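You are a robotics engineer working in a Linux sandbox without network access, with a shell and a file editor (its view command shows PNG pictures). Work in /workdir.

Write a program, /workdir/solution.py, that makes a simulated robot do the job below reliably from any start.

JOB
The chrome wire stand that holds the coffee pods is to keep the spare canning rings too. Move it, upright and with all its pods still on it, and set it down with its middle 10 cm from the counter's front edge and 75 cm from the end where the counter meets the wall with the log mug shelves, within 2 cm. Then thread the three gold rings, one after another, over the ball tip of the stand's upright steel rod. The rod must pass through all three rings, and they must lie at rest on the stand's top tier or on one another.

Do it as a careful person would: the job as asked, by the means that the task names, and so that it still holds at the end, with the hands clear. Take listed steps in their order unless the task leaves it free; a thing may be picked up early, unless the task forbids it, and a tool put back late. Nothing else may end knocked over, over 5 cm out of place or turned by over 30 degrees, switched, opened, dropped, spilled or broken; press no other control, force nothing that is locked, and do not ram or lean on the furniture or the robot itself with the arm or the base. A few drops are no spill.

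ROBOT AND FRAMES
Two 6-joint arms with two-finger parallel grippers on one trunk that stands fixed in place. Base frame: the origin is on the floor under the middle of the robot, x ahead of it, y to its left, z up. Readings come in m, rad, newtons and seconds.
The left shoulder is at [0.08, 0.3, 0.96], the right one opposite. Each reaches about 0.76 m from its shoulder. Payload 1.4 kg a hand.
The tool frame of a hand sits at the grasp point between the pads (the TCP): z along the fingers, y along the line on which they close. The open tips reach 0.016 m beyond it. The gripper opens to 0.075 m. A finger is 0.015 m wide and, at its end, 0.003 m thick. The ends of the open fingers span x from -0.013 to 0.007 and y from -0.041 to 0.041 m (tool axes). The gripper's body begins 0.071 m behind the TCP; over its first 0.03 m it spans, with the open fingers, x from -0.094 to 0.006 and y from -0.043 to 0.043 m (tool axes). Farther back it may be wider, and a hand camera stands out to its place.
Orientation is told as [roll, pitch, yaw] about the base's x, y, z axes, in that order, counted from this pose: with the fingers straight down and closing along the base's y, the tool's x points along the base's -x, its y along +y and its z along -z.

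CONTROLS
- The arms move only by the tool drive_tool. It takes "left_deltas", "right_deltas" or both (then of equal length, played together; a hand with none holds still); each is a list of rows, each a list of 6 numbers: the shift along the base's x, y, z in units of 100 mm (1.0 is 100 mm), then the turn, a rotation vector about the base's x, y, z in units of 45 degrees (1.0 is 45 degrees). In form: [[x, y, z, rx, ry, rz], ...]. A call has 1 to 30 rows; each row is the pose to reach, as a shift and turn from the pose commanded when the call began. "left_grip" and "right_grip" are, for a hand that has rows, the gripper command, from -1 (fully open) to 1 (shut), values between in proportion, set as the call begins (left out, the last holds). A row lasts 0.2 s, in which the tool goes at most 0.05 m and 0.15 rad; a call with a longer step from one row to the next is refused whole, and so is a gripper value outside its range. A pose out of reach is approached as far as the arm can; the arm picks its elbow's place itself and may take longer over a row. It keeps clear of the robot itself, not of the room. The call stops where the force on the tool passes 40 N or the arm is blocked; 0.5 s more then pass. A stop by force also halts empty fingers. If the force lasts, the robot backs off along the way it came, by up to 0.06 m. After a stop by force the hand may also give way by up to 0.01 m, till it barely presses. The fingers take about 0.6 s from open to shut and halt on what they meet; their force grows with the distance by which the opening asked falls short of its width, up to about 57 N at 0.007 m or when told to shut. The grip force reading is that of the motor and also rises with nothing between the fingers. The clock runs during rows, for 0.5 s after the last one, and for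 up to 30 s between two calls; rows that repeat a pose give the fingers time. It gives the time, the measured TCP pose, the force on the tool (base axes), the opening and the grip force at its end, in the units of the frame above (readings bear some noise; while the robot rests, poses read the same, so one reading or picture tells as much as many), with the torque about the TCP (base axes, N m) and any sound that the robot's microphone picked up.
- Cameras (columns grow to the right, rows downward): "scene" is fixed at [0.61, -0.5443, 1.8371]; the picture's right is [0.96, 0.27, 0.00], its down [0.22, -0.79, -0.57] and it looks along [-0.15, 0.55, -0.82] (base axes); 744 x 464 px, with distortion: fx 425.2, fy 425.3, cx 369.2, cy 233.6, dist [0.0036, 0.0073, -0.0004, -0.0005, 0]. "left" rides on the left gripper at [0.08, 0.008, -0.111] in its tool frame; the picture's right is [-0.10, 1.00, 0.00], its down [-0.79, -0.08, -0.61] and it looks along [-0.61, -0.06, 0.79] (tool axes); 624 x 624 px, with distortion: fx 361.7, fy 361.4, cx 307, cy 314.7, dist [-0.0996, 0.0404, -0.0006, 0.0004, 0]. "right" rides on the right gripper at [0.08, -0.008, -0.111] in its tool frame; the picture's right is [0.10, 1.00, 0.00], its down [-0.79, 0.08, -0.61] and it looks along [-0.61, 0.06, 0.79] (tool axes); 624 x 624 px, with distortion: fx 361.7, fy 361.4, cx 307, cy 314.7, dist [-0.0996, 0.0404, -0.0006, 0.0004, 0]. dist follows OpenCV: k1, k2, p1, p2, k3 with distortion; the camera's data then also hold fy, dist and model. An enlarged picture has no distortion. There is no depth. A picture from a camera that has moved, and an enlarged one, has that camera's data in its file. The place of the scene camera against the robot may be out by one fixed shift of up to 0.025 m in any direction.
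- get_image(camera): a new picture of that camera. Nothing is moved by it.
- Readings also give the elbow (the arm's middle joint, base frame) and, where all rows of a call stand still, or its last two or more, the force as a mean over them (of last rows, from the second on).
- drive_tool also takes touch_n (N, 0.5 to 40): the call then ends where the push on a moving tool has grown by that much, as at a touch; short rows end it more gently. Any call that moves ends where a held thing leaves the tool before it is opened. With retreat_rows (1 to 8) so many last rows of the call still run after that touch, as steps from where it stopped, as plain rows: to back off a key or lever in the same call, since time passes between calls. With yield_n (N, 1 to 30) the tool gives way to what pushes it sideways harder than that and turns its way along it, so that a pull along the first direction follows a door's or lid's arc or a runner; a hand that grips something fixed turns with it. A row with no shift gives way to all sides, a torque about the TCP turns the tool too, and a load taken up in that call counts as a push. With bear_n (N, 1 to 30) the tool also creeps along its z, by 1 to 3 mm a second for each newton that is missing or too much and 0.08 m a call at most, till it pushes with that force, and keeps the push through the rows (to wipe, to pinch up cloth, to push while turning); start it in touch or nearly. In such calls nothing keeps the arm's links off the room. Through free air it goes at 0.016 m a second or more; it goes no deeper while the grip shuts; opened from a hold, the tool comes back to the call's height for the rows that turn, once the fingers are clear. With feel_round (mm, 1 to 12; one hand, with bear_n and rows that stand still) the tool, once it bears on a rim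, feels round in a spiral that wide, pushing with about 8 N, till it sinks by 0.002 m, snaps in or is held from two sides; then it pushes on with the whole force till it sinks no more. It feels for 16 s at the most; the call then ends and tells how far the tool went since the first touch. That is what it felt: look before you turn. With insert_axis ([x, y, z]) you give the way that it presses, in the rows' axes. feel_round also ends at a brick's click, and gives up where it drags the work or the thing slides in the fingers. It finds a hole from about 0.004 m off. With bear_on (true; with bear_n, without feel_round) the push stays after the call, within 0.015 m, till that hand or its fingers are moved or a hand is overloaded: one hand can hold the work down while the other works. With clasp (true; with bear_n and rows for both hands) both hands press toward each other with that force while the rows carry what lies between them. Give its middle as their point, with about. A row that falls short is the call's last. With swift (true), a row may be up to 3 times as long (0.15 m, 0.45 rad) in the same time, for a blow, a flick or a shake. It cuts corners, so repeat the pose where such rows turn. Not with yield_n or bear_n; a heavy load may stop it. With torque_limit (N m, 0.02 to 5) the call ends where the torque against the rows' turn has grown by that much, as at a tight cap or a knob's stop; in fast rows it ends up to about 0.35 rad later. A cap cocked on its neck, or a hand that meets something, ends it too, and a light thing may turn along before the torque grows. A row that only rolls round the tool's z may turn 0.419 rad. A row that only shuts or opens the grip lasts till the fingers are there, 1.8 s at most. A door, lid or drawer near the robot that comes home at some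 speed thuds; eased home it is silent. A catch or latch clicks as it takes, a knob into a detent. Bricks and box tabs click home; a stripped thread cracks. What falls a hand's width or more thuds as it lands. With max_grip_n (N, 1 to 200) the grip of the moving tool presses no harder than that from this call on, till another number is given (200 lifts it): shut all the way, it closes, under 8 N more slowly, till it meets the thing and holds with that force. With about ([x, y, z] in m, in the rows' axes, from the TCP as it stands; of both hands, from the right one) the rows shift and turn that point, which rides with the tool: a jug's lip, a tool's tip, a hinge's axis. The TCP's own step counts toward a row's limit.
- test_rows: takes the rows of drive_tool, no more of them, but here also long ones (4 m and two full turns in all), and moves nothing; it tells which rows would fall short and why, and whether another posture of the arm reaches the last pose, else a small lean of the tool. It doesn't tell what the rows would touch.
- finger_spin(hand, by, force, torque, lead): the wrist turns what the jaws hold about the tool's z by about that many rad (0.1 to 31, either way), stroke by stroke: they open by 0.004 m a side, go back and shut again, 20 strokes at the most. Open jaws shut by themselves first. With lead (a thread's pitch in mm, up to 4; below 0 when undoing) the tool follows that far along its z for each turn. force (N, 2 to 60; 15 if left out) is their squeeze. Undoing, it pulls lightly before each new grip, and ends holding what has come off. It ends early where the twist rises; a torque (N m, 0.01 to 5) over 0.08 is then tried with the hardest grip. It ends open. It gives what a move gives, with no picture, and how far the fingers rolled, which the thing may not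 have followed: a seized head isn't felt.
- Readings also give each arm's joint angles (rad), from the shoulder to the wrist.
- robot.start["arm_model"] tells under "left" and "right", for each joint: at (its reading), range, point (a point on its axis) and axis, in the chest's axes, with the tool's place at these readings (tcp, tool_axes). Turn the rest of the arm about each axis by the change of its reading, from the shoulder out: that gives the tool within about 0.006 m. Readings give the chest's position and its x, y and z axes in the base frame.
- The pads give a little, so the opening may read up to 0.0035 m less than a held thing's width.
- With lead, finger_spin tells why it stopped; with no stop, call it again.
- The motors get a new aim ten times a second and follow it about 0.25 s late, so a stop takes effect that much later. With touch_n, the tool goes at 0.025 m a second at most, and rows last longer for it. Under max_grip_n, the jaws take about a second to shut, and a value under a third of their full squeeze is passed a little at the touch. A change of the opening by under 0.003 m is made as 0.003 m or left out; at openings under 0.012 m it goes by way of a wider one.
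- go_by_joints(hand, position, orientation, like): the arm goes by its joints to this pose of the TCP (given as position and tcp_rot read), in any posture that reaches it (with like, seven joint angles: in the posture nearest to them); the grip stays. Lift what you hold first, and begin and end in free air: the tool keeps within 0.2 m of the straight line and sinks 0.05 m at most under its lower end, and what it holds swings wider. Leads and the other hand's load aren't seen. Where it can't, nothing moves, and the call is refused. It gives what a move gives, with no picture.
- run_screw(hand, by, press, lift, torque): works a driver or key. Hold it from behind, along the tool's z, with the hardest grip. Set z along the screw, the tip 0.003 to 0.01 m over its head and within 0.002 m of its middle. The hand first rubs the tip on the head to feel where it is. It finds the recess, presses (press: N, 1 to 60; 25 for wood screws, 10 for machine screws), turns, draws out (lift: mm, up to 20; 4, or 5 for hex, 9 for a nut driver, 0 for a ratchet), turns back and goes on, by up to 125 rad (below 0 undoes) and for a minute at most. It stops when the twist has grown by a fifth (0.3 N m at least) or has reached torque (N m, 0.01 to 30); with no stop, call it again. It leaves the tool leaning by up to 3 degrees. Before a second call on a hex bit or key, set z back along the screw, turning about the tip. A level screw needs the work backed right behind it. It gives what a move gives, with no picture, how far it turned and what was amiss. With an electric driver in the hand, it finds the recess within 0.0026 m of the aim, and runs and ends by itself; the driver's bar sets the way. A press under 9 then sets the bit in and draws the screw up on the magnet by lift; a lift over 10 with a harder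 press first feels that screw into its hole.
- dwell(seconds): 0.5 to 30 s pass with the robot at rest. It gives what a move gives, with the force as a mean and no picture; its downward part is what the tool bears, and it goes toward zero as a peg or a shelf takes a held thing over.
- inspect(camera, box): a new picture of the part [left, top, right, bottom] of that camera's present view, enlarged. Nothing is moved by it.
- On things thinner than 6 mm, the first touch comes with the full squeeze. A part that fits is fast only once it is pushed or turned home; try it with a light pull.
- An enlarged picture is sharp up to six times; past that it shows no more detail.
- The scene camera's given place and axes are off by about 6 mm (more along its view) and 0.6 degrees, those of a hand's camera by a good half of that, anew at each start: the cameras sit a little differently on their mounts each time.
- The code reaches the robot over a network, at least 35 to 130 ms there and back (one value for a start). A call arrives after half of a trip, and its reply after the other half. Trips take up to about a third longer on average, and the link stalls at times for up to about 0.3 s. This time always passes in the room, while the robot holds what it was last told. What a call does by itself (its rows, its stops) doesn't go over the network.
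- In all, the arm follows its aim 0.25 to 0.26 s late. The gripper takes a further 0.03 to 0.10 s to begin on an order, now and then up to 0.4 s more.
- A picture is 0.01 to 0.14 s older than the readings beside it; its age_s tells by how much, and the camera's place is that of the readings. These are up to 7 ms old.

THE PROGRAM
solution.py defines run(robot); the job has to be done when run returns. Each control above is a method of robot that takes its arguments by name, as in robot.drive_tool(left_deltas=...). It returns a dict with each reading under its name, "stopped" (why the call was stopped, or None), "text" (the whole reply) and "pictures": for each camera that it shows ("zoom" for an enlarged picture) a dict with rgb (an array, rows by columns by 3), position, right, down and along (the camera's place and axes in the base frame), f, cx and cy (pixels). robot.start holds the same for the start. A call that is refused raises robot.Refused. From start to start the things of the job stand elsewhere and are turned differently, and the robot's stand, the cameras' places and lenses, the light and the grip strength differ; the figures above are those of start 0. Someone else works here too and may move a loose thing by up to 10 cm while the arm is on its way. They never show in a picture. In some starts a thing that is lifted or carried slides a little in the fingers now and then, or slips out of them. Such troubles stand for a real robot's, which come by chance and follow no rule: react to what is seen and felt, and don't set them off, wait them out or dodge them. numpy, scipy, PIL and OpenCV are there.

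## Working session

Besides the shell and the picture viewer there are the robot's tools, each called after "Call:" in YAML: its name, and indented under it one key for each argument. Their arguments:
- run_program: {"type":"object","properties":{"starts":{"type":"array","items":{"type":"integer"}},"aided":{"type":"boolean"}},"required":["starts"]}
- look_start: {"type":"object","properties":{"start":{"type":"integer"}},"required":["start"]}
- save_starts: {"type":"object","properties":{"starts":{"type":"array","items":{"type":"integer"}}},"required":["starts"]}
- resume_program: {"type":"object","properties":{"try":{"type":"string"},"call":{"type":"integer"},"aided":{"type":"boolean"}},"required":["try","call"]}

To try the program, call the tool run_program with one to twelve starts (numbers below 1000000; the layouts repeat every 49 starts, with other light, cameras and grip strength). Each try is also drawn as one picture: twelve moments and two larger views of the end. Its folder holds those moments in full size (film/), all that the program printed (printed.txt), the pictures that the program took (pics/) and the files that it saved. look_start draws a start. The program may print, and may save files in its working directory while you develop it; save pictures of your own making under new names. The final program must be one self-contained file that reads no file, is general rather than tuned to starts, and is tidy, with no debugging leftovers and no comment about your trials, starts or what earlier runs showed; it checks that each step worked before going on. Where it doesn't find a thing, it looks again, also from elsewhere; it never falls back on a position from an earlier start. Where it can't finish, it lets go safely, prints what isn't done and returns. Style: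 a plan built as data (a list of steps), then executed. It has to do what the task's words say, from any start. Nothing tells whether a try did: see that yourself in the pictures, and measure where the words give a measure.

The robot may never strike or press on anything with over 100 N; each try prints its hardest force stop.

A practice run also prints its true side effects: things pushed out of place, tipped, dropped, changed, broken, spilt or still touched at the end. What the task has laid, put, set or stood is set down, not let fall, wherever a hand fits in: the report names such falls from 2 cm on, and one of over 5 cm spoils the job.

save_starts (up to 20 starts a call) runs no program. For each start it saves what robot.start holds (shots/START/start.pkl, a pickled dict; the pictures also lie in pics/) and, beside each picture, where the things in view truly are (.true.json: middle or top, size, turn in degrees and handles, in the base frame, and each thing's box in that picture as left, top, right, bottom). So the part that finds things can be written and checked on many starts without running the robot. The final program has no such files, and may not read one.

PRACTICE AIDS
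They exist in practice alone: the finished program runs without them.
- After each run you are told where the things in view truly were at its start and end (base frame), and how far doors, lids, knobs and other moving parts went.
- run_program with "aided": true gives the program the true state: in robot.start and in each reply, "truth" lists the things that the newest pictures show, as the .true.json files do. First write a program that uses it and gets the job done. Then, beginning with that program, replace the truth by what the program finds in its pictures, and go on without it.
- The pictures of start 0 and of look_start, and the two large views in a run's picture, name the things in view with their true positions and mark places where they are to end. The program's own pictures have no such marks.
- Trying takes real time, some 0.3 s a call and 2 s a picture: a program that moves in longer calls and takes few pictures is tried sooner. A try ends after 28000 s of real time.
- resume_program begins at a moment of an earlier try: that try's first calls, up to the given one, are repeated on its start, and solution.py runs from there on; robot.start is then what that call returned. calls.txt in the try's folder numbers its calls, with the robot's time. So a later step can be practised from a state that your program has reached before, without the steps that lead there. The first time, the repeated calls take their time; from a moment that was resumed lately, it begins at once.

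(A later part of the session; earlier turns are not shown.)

Call:
run_program:
  starts: [48,624,106,107,108,110,111,112,113,114,115,118]

```text
start 48: the program ran to its end; ended at 284 s after 244 calls; force stops 0; side effects: none; picture: runs/045_start48/film.png
truly, at the start (base frame, m): pod stand middle [0.683, 0.292, 1.035], turned -89.0 degrees; canning ring middle [0.582, 0.071, 0.917], turned 91.0 degrees; canning ring middle [0.61, -0.04, 0.917], turned 19.0 degrees; canning ring middle [0.679, -0.437, 0.917], turned 41.0 degrees; coffee pod middle [0.65, 0.323, 0.94], turned -89.0 degrees; coffee pod middle [0.652, 0.259, 0.94], turned -89.0 degrees; coffee pod middle [0.714, 0.325, 0.94], turned -89.0 degrees; coffee pod middle [0.716, 0.261, 0.94], turned -89.0 degrees; back door lever middle [0.348, 0.631, 0.98], turned to -0.0 degrees (shut 0.0, open 45.0); coffee cabinet right drawer middle [0.717, -0.274, 0.742], slid to 0.0 (shut 0.0, open 0.384); coffee cabinet left drawer middle [0.717, 0.242, 0.742], slid to 0.0 (shut 0.0, open 0.384)
truly, at the end (base frame, m): pod stand middle [0.598, -0.199, 1.035], turned -145.0 degrees; canning ring middle [0.606, -0.2, 1.116], turned 70.0 degrees; canning ring middle [0.602, -0.2, 1.086], turned 5.0 degrees; canning ring middle [0.606, -0.2, 1.101], turned 71.0 degrees; coffee pod middle [0.555, -0.193, 0.94], turned -145.0 degrees; coffee pod middle [0.594, -0.244, 0.94], turned -144.0 degrees; back door lever middle [0.348, 0.631, 0.98], turned to -0.0 degrees (shut 0.0, open 45.0); coffee pod middle [0.605, -0.157, 0.94], turned -145.0 degrees; red door curtain middle [0.055, 0.472, 1.195], turned to 0.0 degrees (shut 0.0, open 80.0); coffee pod middle [0.646, -0.204, 0.94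], turned -146.0 degrees; back door middle [0.035, 0.631, 0.861], turned to 0.0 degrees (shut 0.0, open 100.0)
truly, parts that move: back door lever turns from 0 (shut) to 45 (open) degrees: -0 at the start, -0 to -0 on the way, -0 at the end; coffee cabinet right drawer slides from 0 (shut) to 384 (open) mm: 0 at the start, 0 to 0 on the way, 0 at the end; coffee cabinet left drawer slides from 0 (shut) to 384 (open) mm: 0 at the start, 0 to 0 on the way, 0 at the end; red door curtain turns from 0 (shut) to 80 (open) degrees: 0 at the start, 0 to 0 on the way, 0 at the end; back door turns from 0 (shut) to 100 (open) degrees: 0 at the start, 0 to 0 on the way, 0 at the end; coffee maker lid turns from 0 (shut) to 75 (open) degrees: 54.9 at the start, 54.9 to 54.9 on the way, 54.9 at the end; pendant light switch turns from -25 (shut) to 25 (open) degrees: 25 at the start, 25 to 25 on the way, 25 at the end; ceiling light switch turns from -25 (shut) to 25 (open) degrees: -25 at the start, -25 to -25 on the way, -25 at the end
Done: the stand is at its new place with the three rings on its rod.

start 624: the simulator could not run this start; take another

start 106: the program ran to its end; ended at 224 s after 210 calls; force stops 0; side effects: none; picture: runs/045_start106/film.png
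truly, at the start (base frame, m): pod stand middle [0.653, 0.326, 1.035], turned 8.0 degrees; canning ring middle [0.488, 0.113, 0.917], turned 9.0 degrees; canning ring middle [0.566, -0.05, 0.917], turned -146.0 degrees; canning ring middle [0.568, -0.355, 0.917], turned -59.0 degrees; coffee pod middle [0.617, 0.353, 0.94], turned 8.0 degrees; coffee pod middle [0.626, 0.29, 0.94], turned 8.0 degrees; coffee pod middle [0.68, 0.362, 0.94], turned 8.0 degrees; coffee pod middle [0.689, 0.299, 0.94], turned 8.0 degrees; coffee cabinet right drawer middle [0.667, -0.274, 0.742], slid to 0.0 (shut 0.0, open 0.384); coffee cabinet left drawer middle [0.667, 0.242, 0.742], slid to 0.0 (shut 0.0, open 0.384); back door lever middle [0.298, 0.631, 0.98], turned to -0.0 degrees (shut 0.0, open 45.0); creamer canister middle [0.715, 0.03, 1.035], turned -25.0 degrees
truly, at the end (base frame, m): pod stand middle [0.544, -0.199, 1.035], turned -50.0 degrees; canning ring middle [0.545, -0.199, 1.116], turned -18.0 degrees; canning ring middle [0.546, -0.2, 1.086], turned -161.0 degrees; canning ring middle [0.545, -0.198, 1.101], turned -36.0 degrees; coffee pod middle [0.5, -0.197, 0.94], turned -50.0 degrees; coffee pod middle [0.542, -0.245, 0.94], turned -50.0 degrees; coffee pod middle [0.548, -0.155, 0.94], turned -50.0 degrees; back door lever middle [0.298, 0.631, 0.98], turned to -0.0 degrees (shut 0.0, open 45.0); coffee pod middle [0.593, -0.205, 0.94], turned -49.0 degrees; red door curtain middle [0.005, 0.472, 1.195], turned to 0.0 degrees (shut 0.0, open 80.0); back door middle [-0.015, 0.631, 0.861], turned to 0.0 degrees (shut 0.0, open 100.0)
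truly, parts that move: coffee cabinet right drawer slides from 0 (shut) to 384 (open) mm: 0 at the start, 0 to 0 on the way, 0 at the end; coffee cabinet left drawer slides from 0 (shut) to 384 (open) mm: 0 at the start, 0 to 0 on the way, 0 at the end; back door lever turns from 0 (shut) to 45 (open) degrees: -0 at the start, -0 to -0 on the way, -0 at the end; red door curtain turns from 0 (shut) to 80 (open) degrees: 0 at the start, 0 to 0 on the way, 0 at the end; back door turns from 0 (shut) to 100 (open) degrees: 0 at the start, 0 to 0 on the way, 0 at the end; coffee maker lid turns from 0 (shut) to 75 (open) degrees: 54.9 at the start, 54.9 to 54.9 on the way, 54.9 at the end; pendant light switch turns from -25 (shut) to 25 (open) degrees: 25 at the start, 25 to 25 on the way, 25 at the end; ceiling light switch turns from -25 (shut) to 25 (open) degrees: -25 at the start, -25 to -25 on the way, -25 at the end
Done: the stand is at its new place with the three rings on its rod.

start 107: the program ran to its end; ended at 285 s after 247 calls; force stops 0; side effects: none; picture: runs/045_start107/film.png
truly, at the start (base frame, m): pod stand middle [0.651, 0.379, 1.035], turned -96.0 degrees; canning ring middle [0.544, 0.115, 0.917], turned -99.0 degrees; canning ring middle [0.623, -0.021, 0.917], turned -178.0 degrees; canning ring middle [0.551, -0.362, 0.917], turned -48.0 degrees; coffee pod middle [0.617, 0.35, 0.94], turned -96.0 degrees; coffee pod middle [0.622, 0.413, 0.94], turned -96.0 degrees; coffee pod middle [0.68, 0.345, 0.94], turned -96.0 degrees; coffee pod middle [0.685, 0.408, 0.94], turned -96.0 degrees; back door lever middle [0.348, 0.631, 0.98], turned to -0.0 degrees (shut 0.0, open 45.0); coffee cabinet right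 drawer middle [0.717, -0.274, 0.742], slid to 0.0 (shut 0.0, open 0.384); coffee cabinet left drawer middle [0.717, 0.242, 0.742], slid to 0.0 (shut 0.0, open 0.384)
truly, at the end (base frame, m): pod stand middle [0.591, -0.195, 1.035], turned -158.0 degrees; canning ring middle [0.596, -0.192, 1.116], turned -141.0 degrees; canning ring middle [0.594, -0.194, 1.101], turned 157.0 degrees; canning ring middle [0.593, -0.194, 1.086], turned -15.0 degrees; coffee pod middle [0.549, -0.178, 0.94], turned -158.0 degrees; coffee pod middle [0.574, -0.236, 0.94], turned -158.0 degrees; back door lever middle [0.348, 0.631, 0.98], turned to -0.0 degrees (shut 0.0, open 45.0); coffee pod middle [0.608, -0.154, 0.94], turned -158.0 degrees; red door curtain middle [0.055, 0.472, 1.195], turned to 0.0 degrees (shut 0.0, open 80.0); coffee pod middle [0.633, -0.212, 0.94], turned -158.0 degrees; back door middle [0.035, 0.631, 0.861], turned to 0.0 degrees (shut 0.0, open 100.0)
truly, parts that move: back door lever turns from 0 (shut) to 45 (open) degrees: -0 at the start, -0 to -0 on the way, -0 at the end; coffee cabinet right drawer slides from 0 (shut) to 384 (open) mm: 0 at the start, 0 to 0 on the way, 0 at the end; coffee cabinet left drawer slides from 0 (shut) to 384 (open) mm: 0 at the start, 0 to 0 on the way, 0 at the end; red door curtain turns from 0 (shut) to 80 (open) degrees: 0 at the start, 0 to 0 on the way, 0 at the end; back door turns from 0 (shut) to 100 (open) degrees: 0 at the start, 0 to 0 on the way, 0 at the end; ceiling light switch turns from -25 (shut) to 25 (open) degrees: -25 at the start, -25 to -25 on the way, -25 at the end; coffee maker lid turns from 0 (shut) to 75 (open) degrees: 54.9 at the start, 54.9 to 54.9 on the way, 54.9 at the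 end; pendant light switch turns from -25 (shut) to 25 (open) degrees: 25 at the start, 25 to 25 on the way, 25 at the end
Done: the stand is at its new place with the three rings on its rod.

start 108: the program ran to its end; ended at 242 s after 213 calls; force stops 0; side effects: none; picture: runs/045_start108/film.png
truly, at the start (base frame, m): pod stand middle [0.547, 0.443, 1.035], turned -93.0 degrees; canning ring middle [0.493, 0.16, 0.917], turned -119.0 degrees; canning ring middle [0.482, -0.051, 0.917], turned 93.0 degrees; canning ring middle [0.664, -0.344, 0.917], turned -52.0 degrees; coffee pod middle [0.514, 0.413, 0.94], turned -93.0 degrees; coffee pod middle [0.577, 0.41, 0.94], turned -93.0 degrees; coffee pod middle [0.58, 0.473, 0.94], turned -93.0 degrees; coffee cabinet right drawer middle [0.667, -0.274, 0.742], slid to 0.0 (shut 0.0, open 0.384); coffee cabinet left drawer middle [0.667, 0.242, 0.742], slid to 0.0 (shut 0.0, open 0.384); creamer canister middle [0.715, 0.03, 1.035], turned -25.0 degrees
truly, at the end (base frame, m): pod stand middle [0.544, -0.194, 1.035], turned -153.0 degrees; canning ring middle [0.544, -0.195, 1.116], turned -151.0 degrees; canning ring middle [0.545, -0.195, 1.086], turned 83.0 degrees; canning ring middle [0.542, -0.195, 1.101], turned -38.0 degrees; coffee pod middle [0.502, -0.182, 0.94], turned -153.0 degrees; coffee pod middle [0.53, -0.238, 0.94], turned -155.0 degrees; coffee pod middle [0.557, -0.151, 0.94], turned -153.0 degrees; back door lever middle [0.298, 0.631, 0.98], turned to -0.0 degrees (shut 0.0, open 45.0); coffee pod middle [0.588, -0.209, 0.94], turned -154.0 degrees; red door curtain middle [0.005, 0.472, 1.195], turned to 0.0 degrees (shut 0.0, open 80.0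); back door middle [-0.015, 0.631, 0.861], turned to 0.0 degrees (shut 0.0, open 100.0)
truly, parts that move: coffee cabinet right drawer slides from 0 (shut) to 384 (open) mm: 0 at the start, 0 to 0 on the way, 0 at the end; coffee cabinet left drawer slides from 0 (shut) to 384 (open) mm: 0 at the start, 0 to 0 on the way, 0 at the end; red door curtain turns from 0 (shut) to 80 (open) degrees: 0 at the start, 0 to 0 on the way, 0 at the end; back door turns from 0 (shut) to 100 (open) degrees: 0 at the start, 0 to 0 on the way, 0 at the end; back door lever turns from 0 (shut) to 45 (open) degrees: -0 at the start, -0 to -0 on the way, -0 at the end; ceiling light switch turns from -25 (shut) to 25 (open) degrees: -25 at the start, -25 to -25 on the way, -25 at the end; pendant light switch turns from -25 (shut) to 25 (open) degrees: 25 at the start, 25 to 25 on the way, 25 at the end; coffee maker lid turns from 0 (shut) to 75 (open) degrees: 54.9 at the start, 54.9 to 54.9 on the way, 54.9 at the end
Done: the stand is at its new place with the three rings on its rod.

start 110: the program ran to its end; ended at 283 s after 240 calls; force stops 0; side effects: none; picture: runs/045_start110/film.png
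truly, at the start (base frame, m): pod stand middle [0.615, 0.417, 1.035], turned 176.0 degrees; canning ring middle [0.525, 0.128, 0.917], turned -127.0 degrees; canning ring middle [0.493, 0.01, 0.917], turned 32.0 degrees; canning ring middle [0.531, -0.438, 0.917], turned -112.0 degrees; coffee pod middle [0.581, 0.387, 0.94], turned 176.0 degrees; coffee pod middle [0.585, 0.451, 0.94], turned 176.0 degrees; coffee pod middle [0.645, 0.383, 0.94], turned 176.0 degrees; coffee pod middle [0.649, 0.447, 0.94], turned 176.0 degrees; coffee cabinet right drawer middle [0.667, -0.274, 0.742], slid to 0.0 (shut 0.0, open 0.384); coffee cabinet left drawer middle [0.667, 0.242, 0.742], slid to 0.0 (shut 0.0, open 0.384); back door lever middle [0.298, 0.631, 0.98], turned to -0.0 degrees (shut 0.0, open 45.0); creamer canister middle [0.715, 0.03, 1.035], turned -25.0 degrees
truly, at the end (base frame, m): pod stand middle [0.547, -0.198, 1.035], turned 116.0 degrees; canning ring middle [0.552, -0.197, 1.116], turned -156.0 degrees; canning ring middle [0.549, -0.198, 1.086], turned 11.0 degrees; canning ring middle [0.551, -0.197, 1.101], turned -83.0 degrees; coffee pod middle [0.506, -0.182, 0.94], turned 110.0 degrees; coffee pod middle [0.527, -0.246, 0.94], turned 118.0 degrees; coffee pod middle [0.56, -0.155, 0.94], turned 115.0 degrees; back door lever middle [0.298, 0.631, 0.98], turned to -0.0 degrees (shut 0.0, open 45.0); coffee pod middle [0.596, -0.217, 0.94], turned 113.0 degrees; red door curtain middle [0.005, 0.472, 1.195], turned to 0.0 degrees (shut 0.0, open 80.0); back door middle [-0.015, 0.631, 0.861], turned to 0.0 degrees (shut 0.0, open 100.0); coffee cabinet right drawer middle [0.667, -0.274, 0.742], slid to 0.0 (shut 0.0, open 0.384);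 coffee cabinet left drawer middle [0.667, 0.242, 0.742], slid to 0.0 (shut 0.0, open 0.384)
truly, parts that move: coffee cabinet right drawer slides from 0 (shut) to 384 (open) mm: 0 at the start, 0 to 0 on the way, 0 at the end; coffee cabinet left drawer slides from 0 (shut) to 384 (open) mm: 0 at the start, 0 to 0 on the way, 0 at the end; back door lever turns from 0 (shut) to 45 (open) degrees: -0 at the start, -0 to -0 on the way, -0 at the end; red door curtain turns from 0 (shut) to 80 (open) degrees: 0 at the start, 0 to 0 on the way, 0 at the end; back door turns from 0 (shut) to 100 (open) degrees: 0 at the start, 0 to 0 on the way, 0 at the end; pendant light switch turns from -25 (shut) to 25 (open) degrees: 25 at the start, 25 to 25 on the way, 25 at the end; ceiling light switch turns from -25 (shut) to 25 (open) degrees: -25 at the start, -25 to -25 on the way, -25 at the end; coffee maker lid turns from 0 (shut) to 75 (open) degrees: 54.9 at the start, 54.9 to 54.9 on the way, 54.9 at the end
set the stand down at its new place: the left arm was stopped on its way
Done: the stand is at its new place with the three rings on its rod.

start 111: the program ran to its end; ended at 244 s after 212 calls; force stops 0; side effects: none; picture: runs/045_start111/film.png
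truly, at the start (base frame, m): pod stand middle [0.65, 0.38, 1.035], turned 0.0 degrees; canning ring middle [0.5, 0.111, 0.917], turned -174.0 degrees; canning ring middle [0.528, -0.069, 0.917], turned 170.0 degrees; canning ring middle [0.628, -0.342, 0.917], turned 25.0 degrees; coffee pod middle [0.619, 0.348, 0.94], turned 0.0 degrees; coffee pod middle [0.618, 0.411, 0.94], turned 0.0 degrees; coffee pod middle [0.682, 0.349, 0.94], turned 0.0 degrees; coffee cabinet right drawer middle [0.667, -0.274, 0.742], slid to 0.0 (shut 0.0, open 0.384); coffee pod middle [0.681, 0.412, 0.94], turned 0.0 degrees; coffee cabinet left drawer middle [0.667, 0.242, 0.742], slid to 0.0 (shut 0.0, open 0.384); back door lever middle [0.298, 0.631, 0.98], turned to -0.0 degrees (shut 0.0, open 45.0); creamer canister middle [0.715, 0.03, 1.035], turned -25.0 degrees
truly, at the end (base frame, m): pod stand middle [0.544, -0.199, 1.035], turned -61.0 degrees; canning ring middle [0.548, -0.199, 1.116], turned 170.0 degrees; canning ring middle [0.544, -0.199, 1.086], turned 168.0 degrees; canning ring middle [0.545, -0.198, 1.101], turned 30.0 degrees; coffee pod middle [0.5, -0.187, 0.94], turned -61.0 degrees; coffee pod middle [0.532, -0.242, 0.94], turned -61.0 degrees; coffee pod middle [0.556, -0.155, 0.94], turned -61.0 degrees; back door lever middle [0.298, 0.631, 0.98], turned to -0.0 degrees (shut 0.0, open 45.0); coffee pod middle [0.587, -0.211, 0.94], turned -61.0 degrees; red door curtain middle [0.005, 0.472, 1.195], turned to 0.0 degrees (shut 0.0, open 80.0); back door middle [-0.015, 0.631, 0.861], turned to 0.0 degrees (shut 0.0, open 100.0); coffee cabinet right drawer middle [0.667, -0.274, 0.742], slid to 0.0 (shut 0.0, open 0.384)
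truly, parts that move: coffee cabinet right drawer slides from 0 (shut) to 384 (open) mm: 0 at the start, 0 to 0 on the way, 0 at the end; coffee cabinet left drawer slides from 0 (shut) to 384 (open) mm: 0 at the start, 0 to 0 on the way, 0 at the end; back door lever turns from 0 (shut) to 45 (open) degrees: -0 at the start, -0 to -0 on the way, -0 at the end; red door curtain turns from 0 (shut) to 80 (open) degrees: 0 at the start, 0 to 0 on the way, 0 at the end; back door turns from 0 (shut) to 100 (open) degrees: 0 at the start, 0 to 0 on the way, 0 at the end; coffee maker lid turns from 0 (shut) to 75 (open) degrees: 54.9 at the start, 54.9 to 54.9 on the way, 54.9 at the end; pendant light switch turns from -25 (shut) to 25 (open) degrees: 25 at the start, 25 to 25 on the way, 25 at the end; ceiling light switch turns from -25 (shut) to 25 (open) degrees: -25 at the start, -25 to -25 on the way, -25 at the end
Done: the stand is at its new place with the three rings on its rod.

start 112: the program ran to its end; ended at 238 s after 212 calls; force stops 0; side effects: none; picture: runs/045_start112/film.png
truly, at the start (base frame, m): pod stand middle [0.656, 0.294, 1.035], turned -95.0 degrees; canning ring middle [0.501, 0.196, 0.917], turned -141.0 degrees; canning ring middle [0.57, 0.07, 0.917], turned 162.0 degrees; canning ring middle [0.578, -0.361, 0.917], turned -113.0 degrees; coffee pod middle [0.622, 0.265, 0.94], turned -95.0 degrees; coffee pod middle [0.627, 0.328, 0.94], turned -95.0 degrees; coffee pod middle [0.685, 0.26, 0.94], turned -95.0 degrees; coffee pod middle [0.69, 0.323, 0.94], turned -95.0 degrees; coffee cabinet right drawer middle [0.667, -0.274, 0.742], slid to 0.0 (shut 0.0, open 0.384); coffee cabinet left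 drawer middle [0.667, 0.242, 0.742], slid to 0.0 (shut 0.0, open 0.384); creamer canister middle [0.715, 0.03, 1.035], turned -25.0 degrees
truly, at the end (base frame, m): pod stand middle [0.551, -0.201, 1.035], turned -154.0 degrees; canning ring middle [0.551, -0.201, 1.116], turned -180.0 degrees; canning ring middle [0.548, -0.199, 1.101], turned 136.0 degrees; canning ring middle [0.55, -0.2, 1.086], turned -95.0 degrees; coffee pod middle [0.509, -0.188, 0.94], turned -153.0 degrees; coffee pod middle [0.538, -0.244, 0.94], turned -153.0 degrees; coffee pod middle [0.565, -0.158, 0.94], turned -153.0 degrees; coffee pod middle [0.598, -0.218, 0.94], turned -154.0 degrees; red door curtain middle [0.005, 0.472, 1.195], turned to 0.0 degrees (shut 0.0, open 80.0); back door middle [-0.015, 0.631, 0.861], turned to 0.0 degrees (shut 0.0, open 100.0)
truly, parts that move: coffee cabinet right drawer slides from 0 (shut) to 384 (open) mm: 0 at the start, 0 to 0 on the way, 0 at the end; coffee cabinet left drawer slides from 0 (shut) to 384 (open) mm: 0 at the start, 0 to 0 on the way, 0 at the end; red door curtain turns from 0 (shut) to 80 (open) degrees: 0 at the start, 0 to 0 on the way, 0 at the end; back door turns from 0 (shut) to 100 (open) degrees: 0 at the start, 0 to 0 on the way, 0 at the end; coffee maker lid turns from 0 (shut) to 75 (open) degrees: 54.9 at the start, 54.9 to 54.9 on the way, 54.9 at the end; pod coffee maker large cup button slides from 0 (shut) to 3 (open) mm: -0 at the start, -0 to -0 on the way, -0 at the end; pendant light switch turns from -25 (shut) to 25 (open) degrees: 25 at the start, 25 to 25 on the way, 25 at the end; ceiling light switch turns from -25 (shut) to 25 (open) degrees: -25 at the start, -25 to -25 on the way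, -25 at the end
Done: the stand is at its new place with the three rings on its rod.

start 113: the program ran to its end; ended at 267 s after 230 calls; force stops 0; side effects: none; picture: runs/045_start113/film.png
truly, at the start (base frame, m): pod stand middle [0.711, 0.415, 1.035], turned 92.0 degrees; canning ring middle [0.508, 0.084, 0.917], turned -26.0 degrees; canning ring middle [0.53, -0.035, 0.917], turned 91.0 degrees; canning ring middle [0.532, -0.438, 0.917], turned -38.0 degrees; coffee pod middle [0.681, 0.382, 0.94], turned 92.0 degrees; coffee cabinet right drawer middle [0.667, -0.274, 0.742], slid to 0.0 (shut 0.0, open 0.384); coffee cabinet left drawer middle [0.667, 0.242, 0.742], slid to 0.0 (shut 0.0, open 0.384); coffee pod middle [0.678, 0.445, 0.94], turned 92.0 degrees; back door lever middle [0.298, 0.631, 0.98], turned to -0.0 degrees (shut 0.0, open 45.0); coffee pod middle [0.744, 0.385, 0.94], turned 92.0 degrees; coffee pod middle [0.741, 0.448, 0.94], turned 92.0 degrees; creamer canister middle [0.715, 0.03, 1.035], turned -25.0 degrees
truly, at the end (base frame, m): pod stand middle [0.543, -0.199, 1.035], turned 28.0 degrees; canning ring middle [0.541, -0.2, 1.101], turned -58.0 degrees; canning ring middle [0.541, -0.201, 1.086], turned 73.0 degrees; canning ring middle [0.538, -0.201, 1.116], turned -1.0 degrees; coffee pod middle [0.5, -0.187, 0.94], turned 28.0 degrees; coffee pod middle [0.531, -0.243, 0.94], turned 28.0 degrees; coffee pod middle [0.556, -0.156, 0.94], turned 28.0 degrees; coffee pod middle [0.586, -0.212, 0.94], turned 28.0 degrees; back door lever middle [0.298, 0.631, 0.98], turned to -0.0 degrees (shut 0.0, open 45.0); red door curtain middle [0.005, 0.472, 1.195], turned to 0.0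 degrees (shut 0.0, open 80.0); back door middle [-0.015, 0.631, 0.861], turned to 0.0 degrees (shut 0.0, open 100.0); coffee cabinet right drawer middle [0.667, -0.274, 0.742], slid to 0.0 (shut 0.0, open 0.384)
truly, parts that move: coffee cabinet right drawer slides from 0 (shut) to 384 (open) mm: 0 at the start, 0 to 0 on the way, 0 at the end; coffee cabinet left drawer slides from 0 (shut) to 384 (open) mm: 0 at the start, 0 to 0 on the way, 0 at the end; back door lever turns from 0 (shut) to 45 (open) degrees: -0 at the start, -0 to -0 on the way, -0 at the end; red door curtain turns from 0 (shut) to 80 (open) degrees: 0 at the start, 0 to 0 on the way, 0 at the end; back door turns from 0 (shut) to 100 (open) degrees: 0 at the start, 0 to 0 on the way, 0 at the end; coffee maker lid turns from 0 (shut) to 75 (open) degrees: 54.9 at the start, 54.9 to 54.9 on the way, 54.9 at the end; pod coffee maker small cup button slides from 0 (shut) to 3 (open) mm: -0 at the start, -0 to -0 on the way, -0 at the end; pendant light switch turns from -25 (shut) to 25 (open) degrees: 25 at the start, 25 to 25 on the way, 25 at the end
thread ring 2: the ring has been moved
Done: the stand is at its new place with the three rings on its rod.

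start 114: the program ran to its end; ended at 272 s after 228 calls; force stops 0; side effects: none; picture: runs/045_start114/film.png
truly, at the start (base frame, m): pod stand middle [0.645, 0.46, 1.035], turned -8.0 degrees; canning ring middle [0.613, 0.258, 0.917], turned 166.0 degrees; canning ring middle [0.59, 0.056, 0.917], turned 118.0 degrees; canning ring middle [0.6, -0.329, 0.917], turned -163.0 degrees; coffee pod middle [0.609, 0.432, 0.94], turned -8.0 degrees; coffee pod middle [0.617, 0.496, 0.94], turned -8.0 degrees; coffee pod middle [0.673, 0.424, 0.94], turned -8.0 degrees; coffee pod middle [0.681, 0.488, 0.94], turned -8.0 degrees; coffee cabinet left drawer middle [0.717, 0.292, 0.742], slid to 0.0 (shut 0.0, open 0.384); coffee cabinet right drawer middle [0.717, -0.224, 0.742], slid to 0.0 (shut 0.0, open 0.384)
truly, at the end (base frame, m): pod stand middle [0.599, -0.146, 1.035], turned -60.0 degrees; canning ring middle [0.609, -0.146, 1.116], turned 115.0 degrees; canning ring middle [0.611, -0.145, 1.101], turned 102.0 degrees; canning ring middle [0.601, -0.147, 1.086], turned -145.0 degrees; coffee pod middle [0.555, -0.135, 0.94], turned -60.0 degrees; coffee pod middle [0.588, -0.189, 0.94], turned -60.0 degrees; red door curtain middle [0.055, 0.522, 1.195], turned to 0.0 degrees (shut 0.0, open 80.0); coffee pod middle [0.61, -0.102, 0.94], turned -60.0 degrees; coffee pod middle [0.643, -0.157, 0.94], turned -60.0 degrees; back door middle [0.035, 0.681, 0.861], turned to 0.0 degrees (shut 0.0, open 100.0)
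truly, parts that move: coffee cabinet left drawer slides from 0 (shut) to 384 (open) mm: 0 at the start, 0 to 0 on the way, 0 at the end; coffee cabinet right drawer slides from 0 (shut) to 384 (open) mm: 0 at the start, 0 to 0 on the way, 0 at the end; red door curtain turns from 0 (shut) to 80 (open) degrees: 0 at the start, 0 to 0 on the way, 0 at the end; back door turns from 0 (shut) to 100 (open) degrees: 0 at the start, 0 to 0 on the way, 0 at the end; ceiling light switch turns from -25 (shut) to 25 (open) degrees: -25 at the start, -25 to -25 on the way, -25 at the end; coffee maker lid turns from 0 (shut) to 75 (open) degrees: 54.9 at the start, 54.9 to 54.9 on the way, 54.9 at the end; pod coffee maker small cup button slides from 0 (shut) to 3 (open) mm: -0 at the start, -0 to -0 on the way, -0 at the end; pod coffee maker large cup button slides from 0 (shut) to 3 (open) mm: -0 at the start, -0 to -0 on the way, -0 at the end
Done: the stand is at its new place with the three rings on its rod.

start 115: the program ran to its end; ended at 276 s after 229 calls; force stops 0; side effects: none; picture: runs/045_start115/film.png
truly, at the start (base frame, m): pod stand middle [0.631, 0.417, 1.035], turned 91.0 degrees; coffee counter top [0.772, -0.802, 0.91], turned -90.0 degrees; canning ring middle [0.589, 0.165, 0.917], turned 104.0 degrees; canning ring middle [0.518, -0.001, 0.917], turned -44.0 degrees; canning ring middle [0.537, -0.401, 0.917], turned -61.0 degrees; coffee pod middle [0.6, 0.384, 0.94], turned 91.0 degrees; coffee pod middle [0.598, 0.448, 0.94], turned 91.0 degrees; coffee pod middle [0.664, 0.386, 0.94], turned 91.0 degrees; coffee pod middle [0.662, 0.45, 0.94], turned 91.0 degrees; coffee cabinet left drawer middle [0.667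, 0.292, 0.742], slid to 0.0 (shut 0.0, open 0.384); coffee cabinet right drawer middle [0.667, -0.224, 0.742], slid to 0.0 (shut 0.0, open 0.384); creamer canister middle [0.715, 0.08, 1.035], turned -25.0 degrees
truly, at the end (base frame, m): pod stand middle [0.55, -0.152, 1.035], turned 31.0 degrees; coffee counter top [0.772, -0.802, 0.91], turned -90.0 degrees; canning ring middle [0.551, -0.149, 1.116], turned 62.0 degrees; canning ring middle [0.548, -0.152, 1.086], turned -63.0 degrees; canning ring middle [0.552, -0.15, 1.101], turned -29.0 degrees; coffee pod middle [0.506, -0.142, 0.94], turned 31.0 degrees; coffee pod middle [0.539, -0.196, 0.94], turned 31.0 degrees; coffee pod middle [0.56, -0.109, 0.94], turned 31.0 degrees; coffee pod middle [0.594, -0.163, 0.94], turned 31.0 degrees; red door curtain middle [0.005, 0.522, 1.195], turned to 0.0 degrees (shut 0.0, open 80.0); coffee cabinet left drawer middle [0.667, 0.292, 0.742], slid to 0.0 (shut 0.0, open 0.384)
truly, parts that move: coffee cabinet left drawer slides from 0 (shut) to 384 (open) mm: 0 at the start, 0 to 0 on the way, 0 at the end; coffee cabinet right drawer slides from 0 (shut) to 384 (open) mm: 0 at the start, 0 to 0 on the way, 0 at the end; red door curtain turns from 0 (shut) to 80 (open) degrees: 0 at the start, 0 to 0 on the way, 0 at the end; coffee maker lid turns from 0 (shut) to 75 (open) degrees: 54.9 at the start, 54.9 to 54.9 on the way, 54.9 at the end; ceiling light switch turns from -25 (shut) to 25 (open) degrees: -25 at the start, -25 to -25 on the way, -25 at the end; pendant light switch turns from -25 (shut) to 25 (open) degrees: 25 at the start, 25 to 25 on the way, 25 at the end; pod coffee maker small cup button slides from 0 (shut) to 3 (open) mm: -0 at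 the start, -0 to -0 on the way, -0 at the end; pod coffee maker large cup button slides from 0 (shut) to 3 (open) mm: -0 at the start, -0 to -0 on the way, -0 at the end
Done: the stand is at its new place with the three rings on its rod.

start 118: the program ran to its end; ended at 285 s after 242 calls; force stops 0; side effects: none; picture: runs/045_start118/film.png
truly, at the start (base frame, m): pod stand middle [0.606, 0.442, 1.035], turned -177.0 degrees; canning ring middle [0.589, 0.251, 0.917], turned 16.0 degrees; canning ring middle [0.554, 0.034, 0.917], turned 33.0 degrees; canning ring middle [0.536, -0.313, 0.917], turned -107.0 degrees; coffee pod middle [0.576, 0.408, 0.94], turned -177.0 degrees; coffee pod middle [0.572, 0.472, 0.94], turned -177.0 degrees; coffee pod middle [0.64, 0.412, 0.94], turned -177.0 degrees; coffee pod middle [0.636, 0.476, 0.94], turned -177.0 degrees; coffee cabinet left drawer middle [0.667, 0.292, 0.742], slid to 0.0 (shut 0.0, open 0.384); coffee cabinet right drawer middle [0.667, -0.224, 0.742], slid to 0.0 (shut 0.0, open 0.384); back door lever middle [0.298, 0.681, 0.98], turned to -0.0 degrees (shut 0.0, open 45.0); creamer canister middle [0.715, 0.08, 1.035], turned -25.0 degrees
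truly, at the end (base frame, m): pod stand middle [0.547, -0.147, 1.035], turned 120.0 degrees; canning ring middle [0.551, -0.148, 1.116], turned -23.0 degrees; canning ring middle [0.549, -0.147, 1.086], turned 12.0 degrees; canning ring middle [0.55, -0.147, 1.101], turned -76.0 degrees; coffee pod middle [0.503, -0.136, 0.94], turned 120.0 degrees; coffee pod middle [0.536, -0.19, 0.94], turned 120.0 degrees; coffee pod middle [0.558, -0.104, 0.94], turned 120.0 degrees; coffee pod middle [0.59, -0.158, 0.94], turned 120.0 degrees; back door lever middle [0.298, 0.681, 0.98], turned to -0.0 degrees (shut 0.0, open 45.0); red door curtain middle [0.005, 0.522, 1.195], turned to 0.0 degrees (shut 0.0, open 80.0)
truly, parts that move: coffee cabinet left drawer slides from 0 (shut) to 384 (open) mm: 0 at the start, 0 to 0 on the way, 0 at the end; coffee cabinet right drawer slides from 0 (shut) to 384 (open) mm: 0 at the start, 0 to 0 on the way, 0 at the end; back door lever turns from 0 (shut) to 45 (open) degrees: -0 at the start, -0 to -0 on the way, -0 at the end; red door curtain turns from 0 (shut) to 80 (open) degrees: 0 at the start, 0 to 0 on the way, 0 at the end; coffee maker lid turns from 0 (shut) to 75 (open) degrees: 54.9 at the start, 54.9 to 54.9 on the way, 54.9 at the end; pendant light switch turns from -25 (shut) to 25 (open) degrees: 25 at the start, 25 to 25 on the way, 25 at the end; ceiling light switch turns from -25 (shut) to 25 (open) degrees: -25 at the start, -25 to -25 on the way, -25 at the end; pod coffee maker small cup button slides from 0 (shut) to 3 (open) mm: -0 at the start, -0 to -0 on the way, -0 at the end
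thread ring 1: the right hand does not see the thing where it was
Done: the stand is at its new place with the three rings on its rod.
```

```bash
cd /workdir; md5sum solution.py dev/final_v44.py; wc -l solution.py; ls runs | tail -20
```

```text
9ac9430852f8a8dbc893823f2075605c  solution.py
9ac9430852f8a8dbc893823f2075605c  dev/final_v44.py
1580 solution.py
044_start18
044_start19
044_start26
044_start3
044_start31
044_start38
044_start42
044_start45
044_start47
045_start106
045_start107
045_start108
045_start110
045_start111
045_start112
045_start113
045_start114
045_start115
045_start118
045_start48
```

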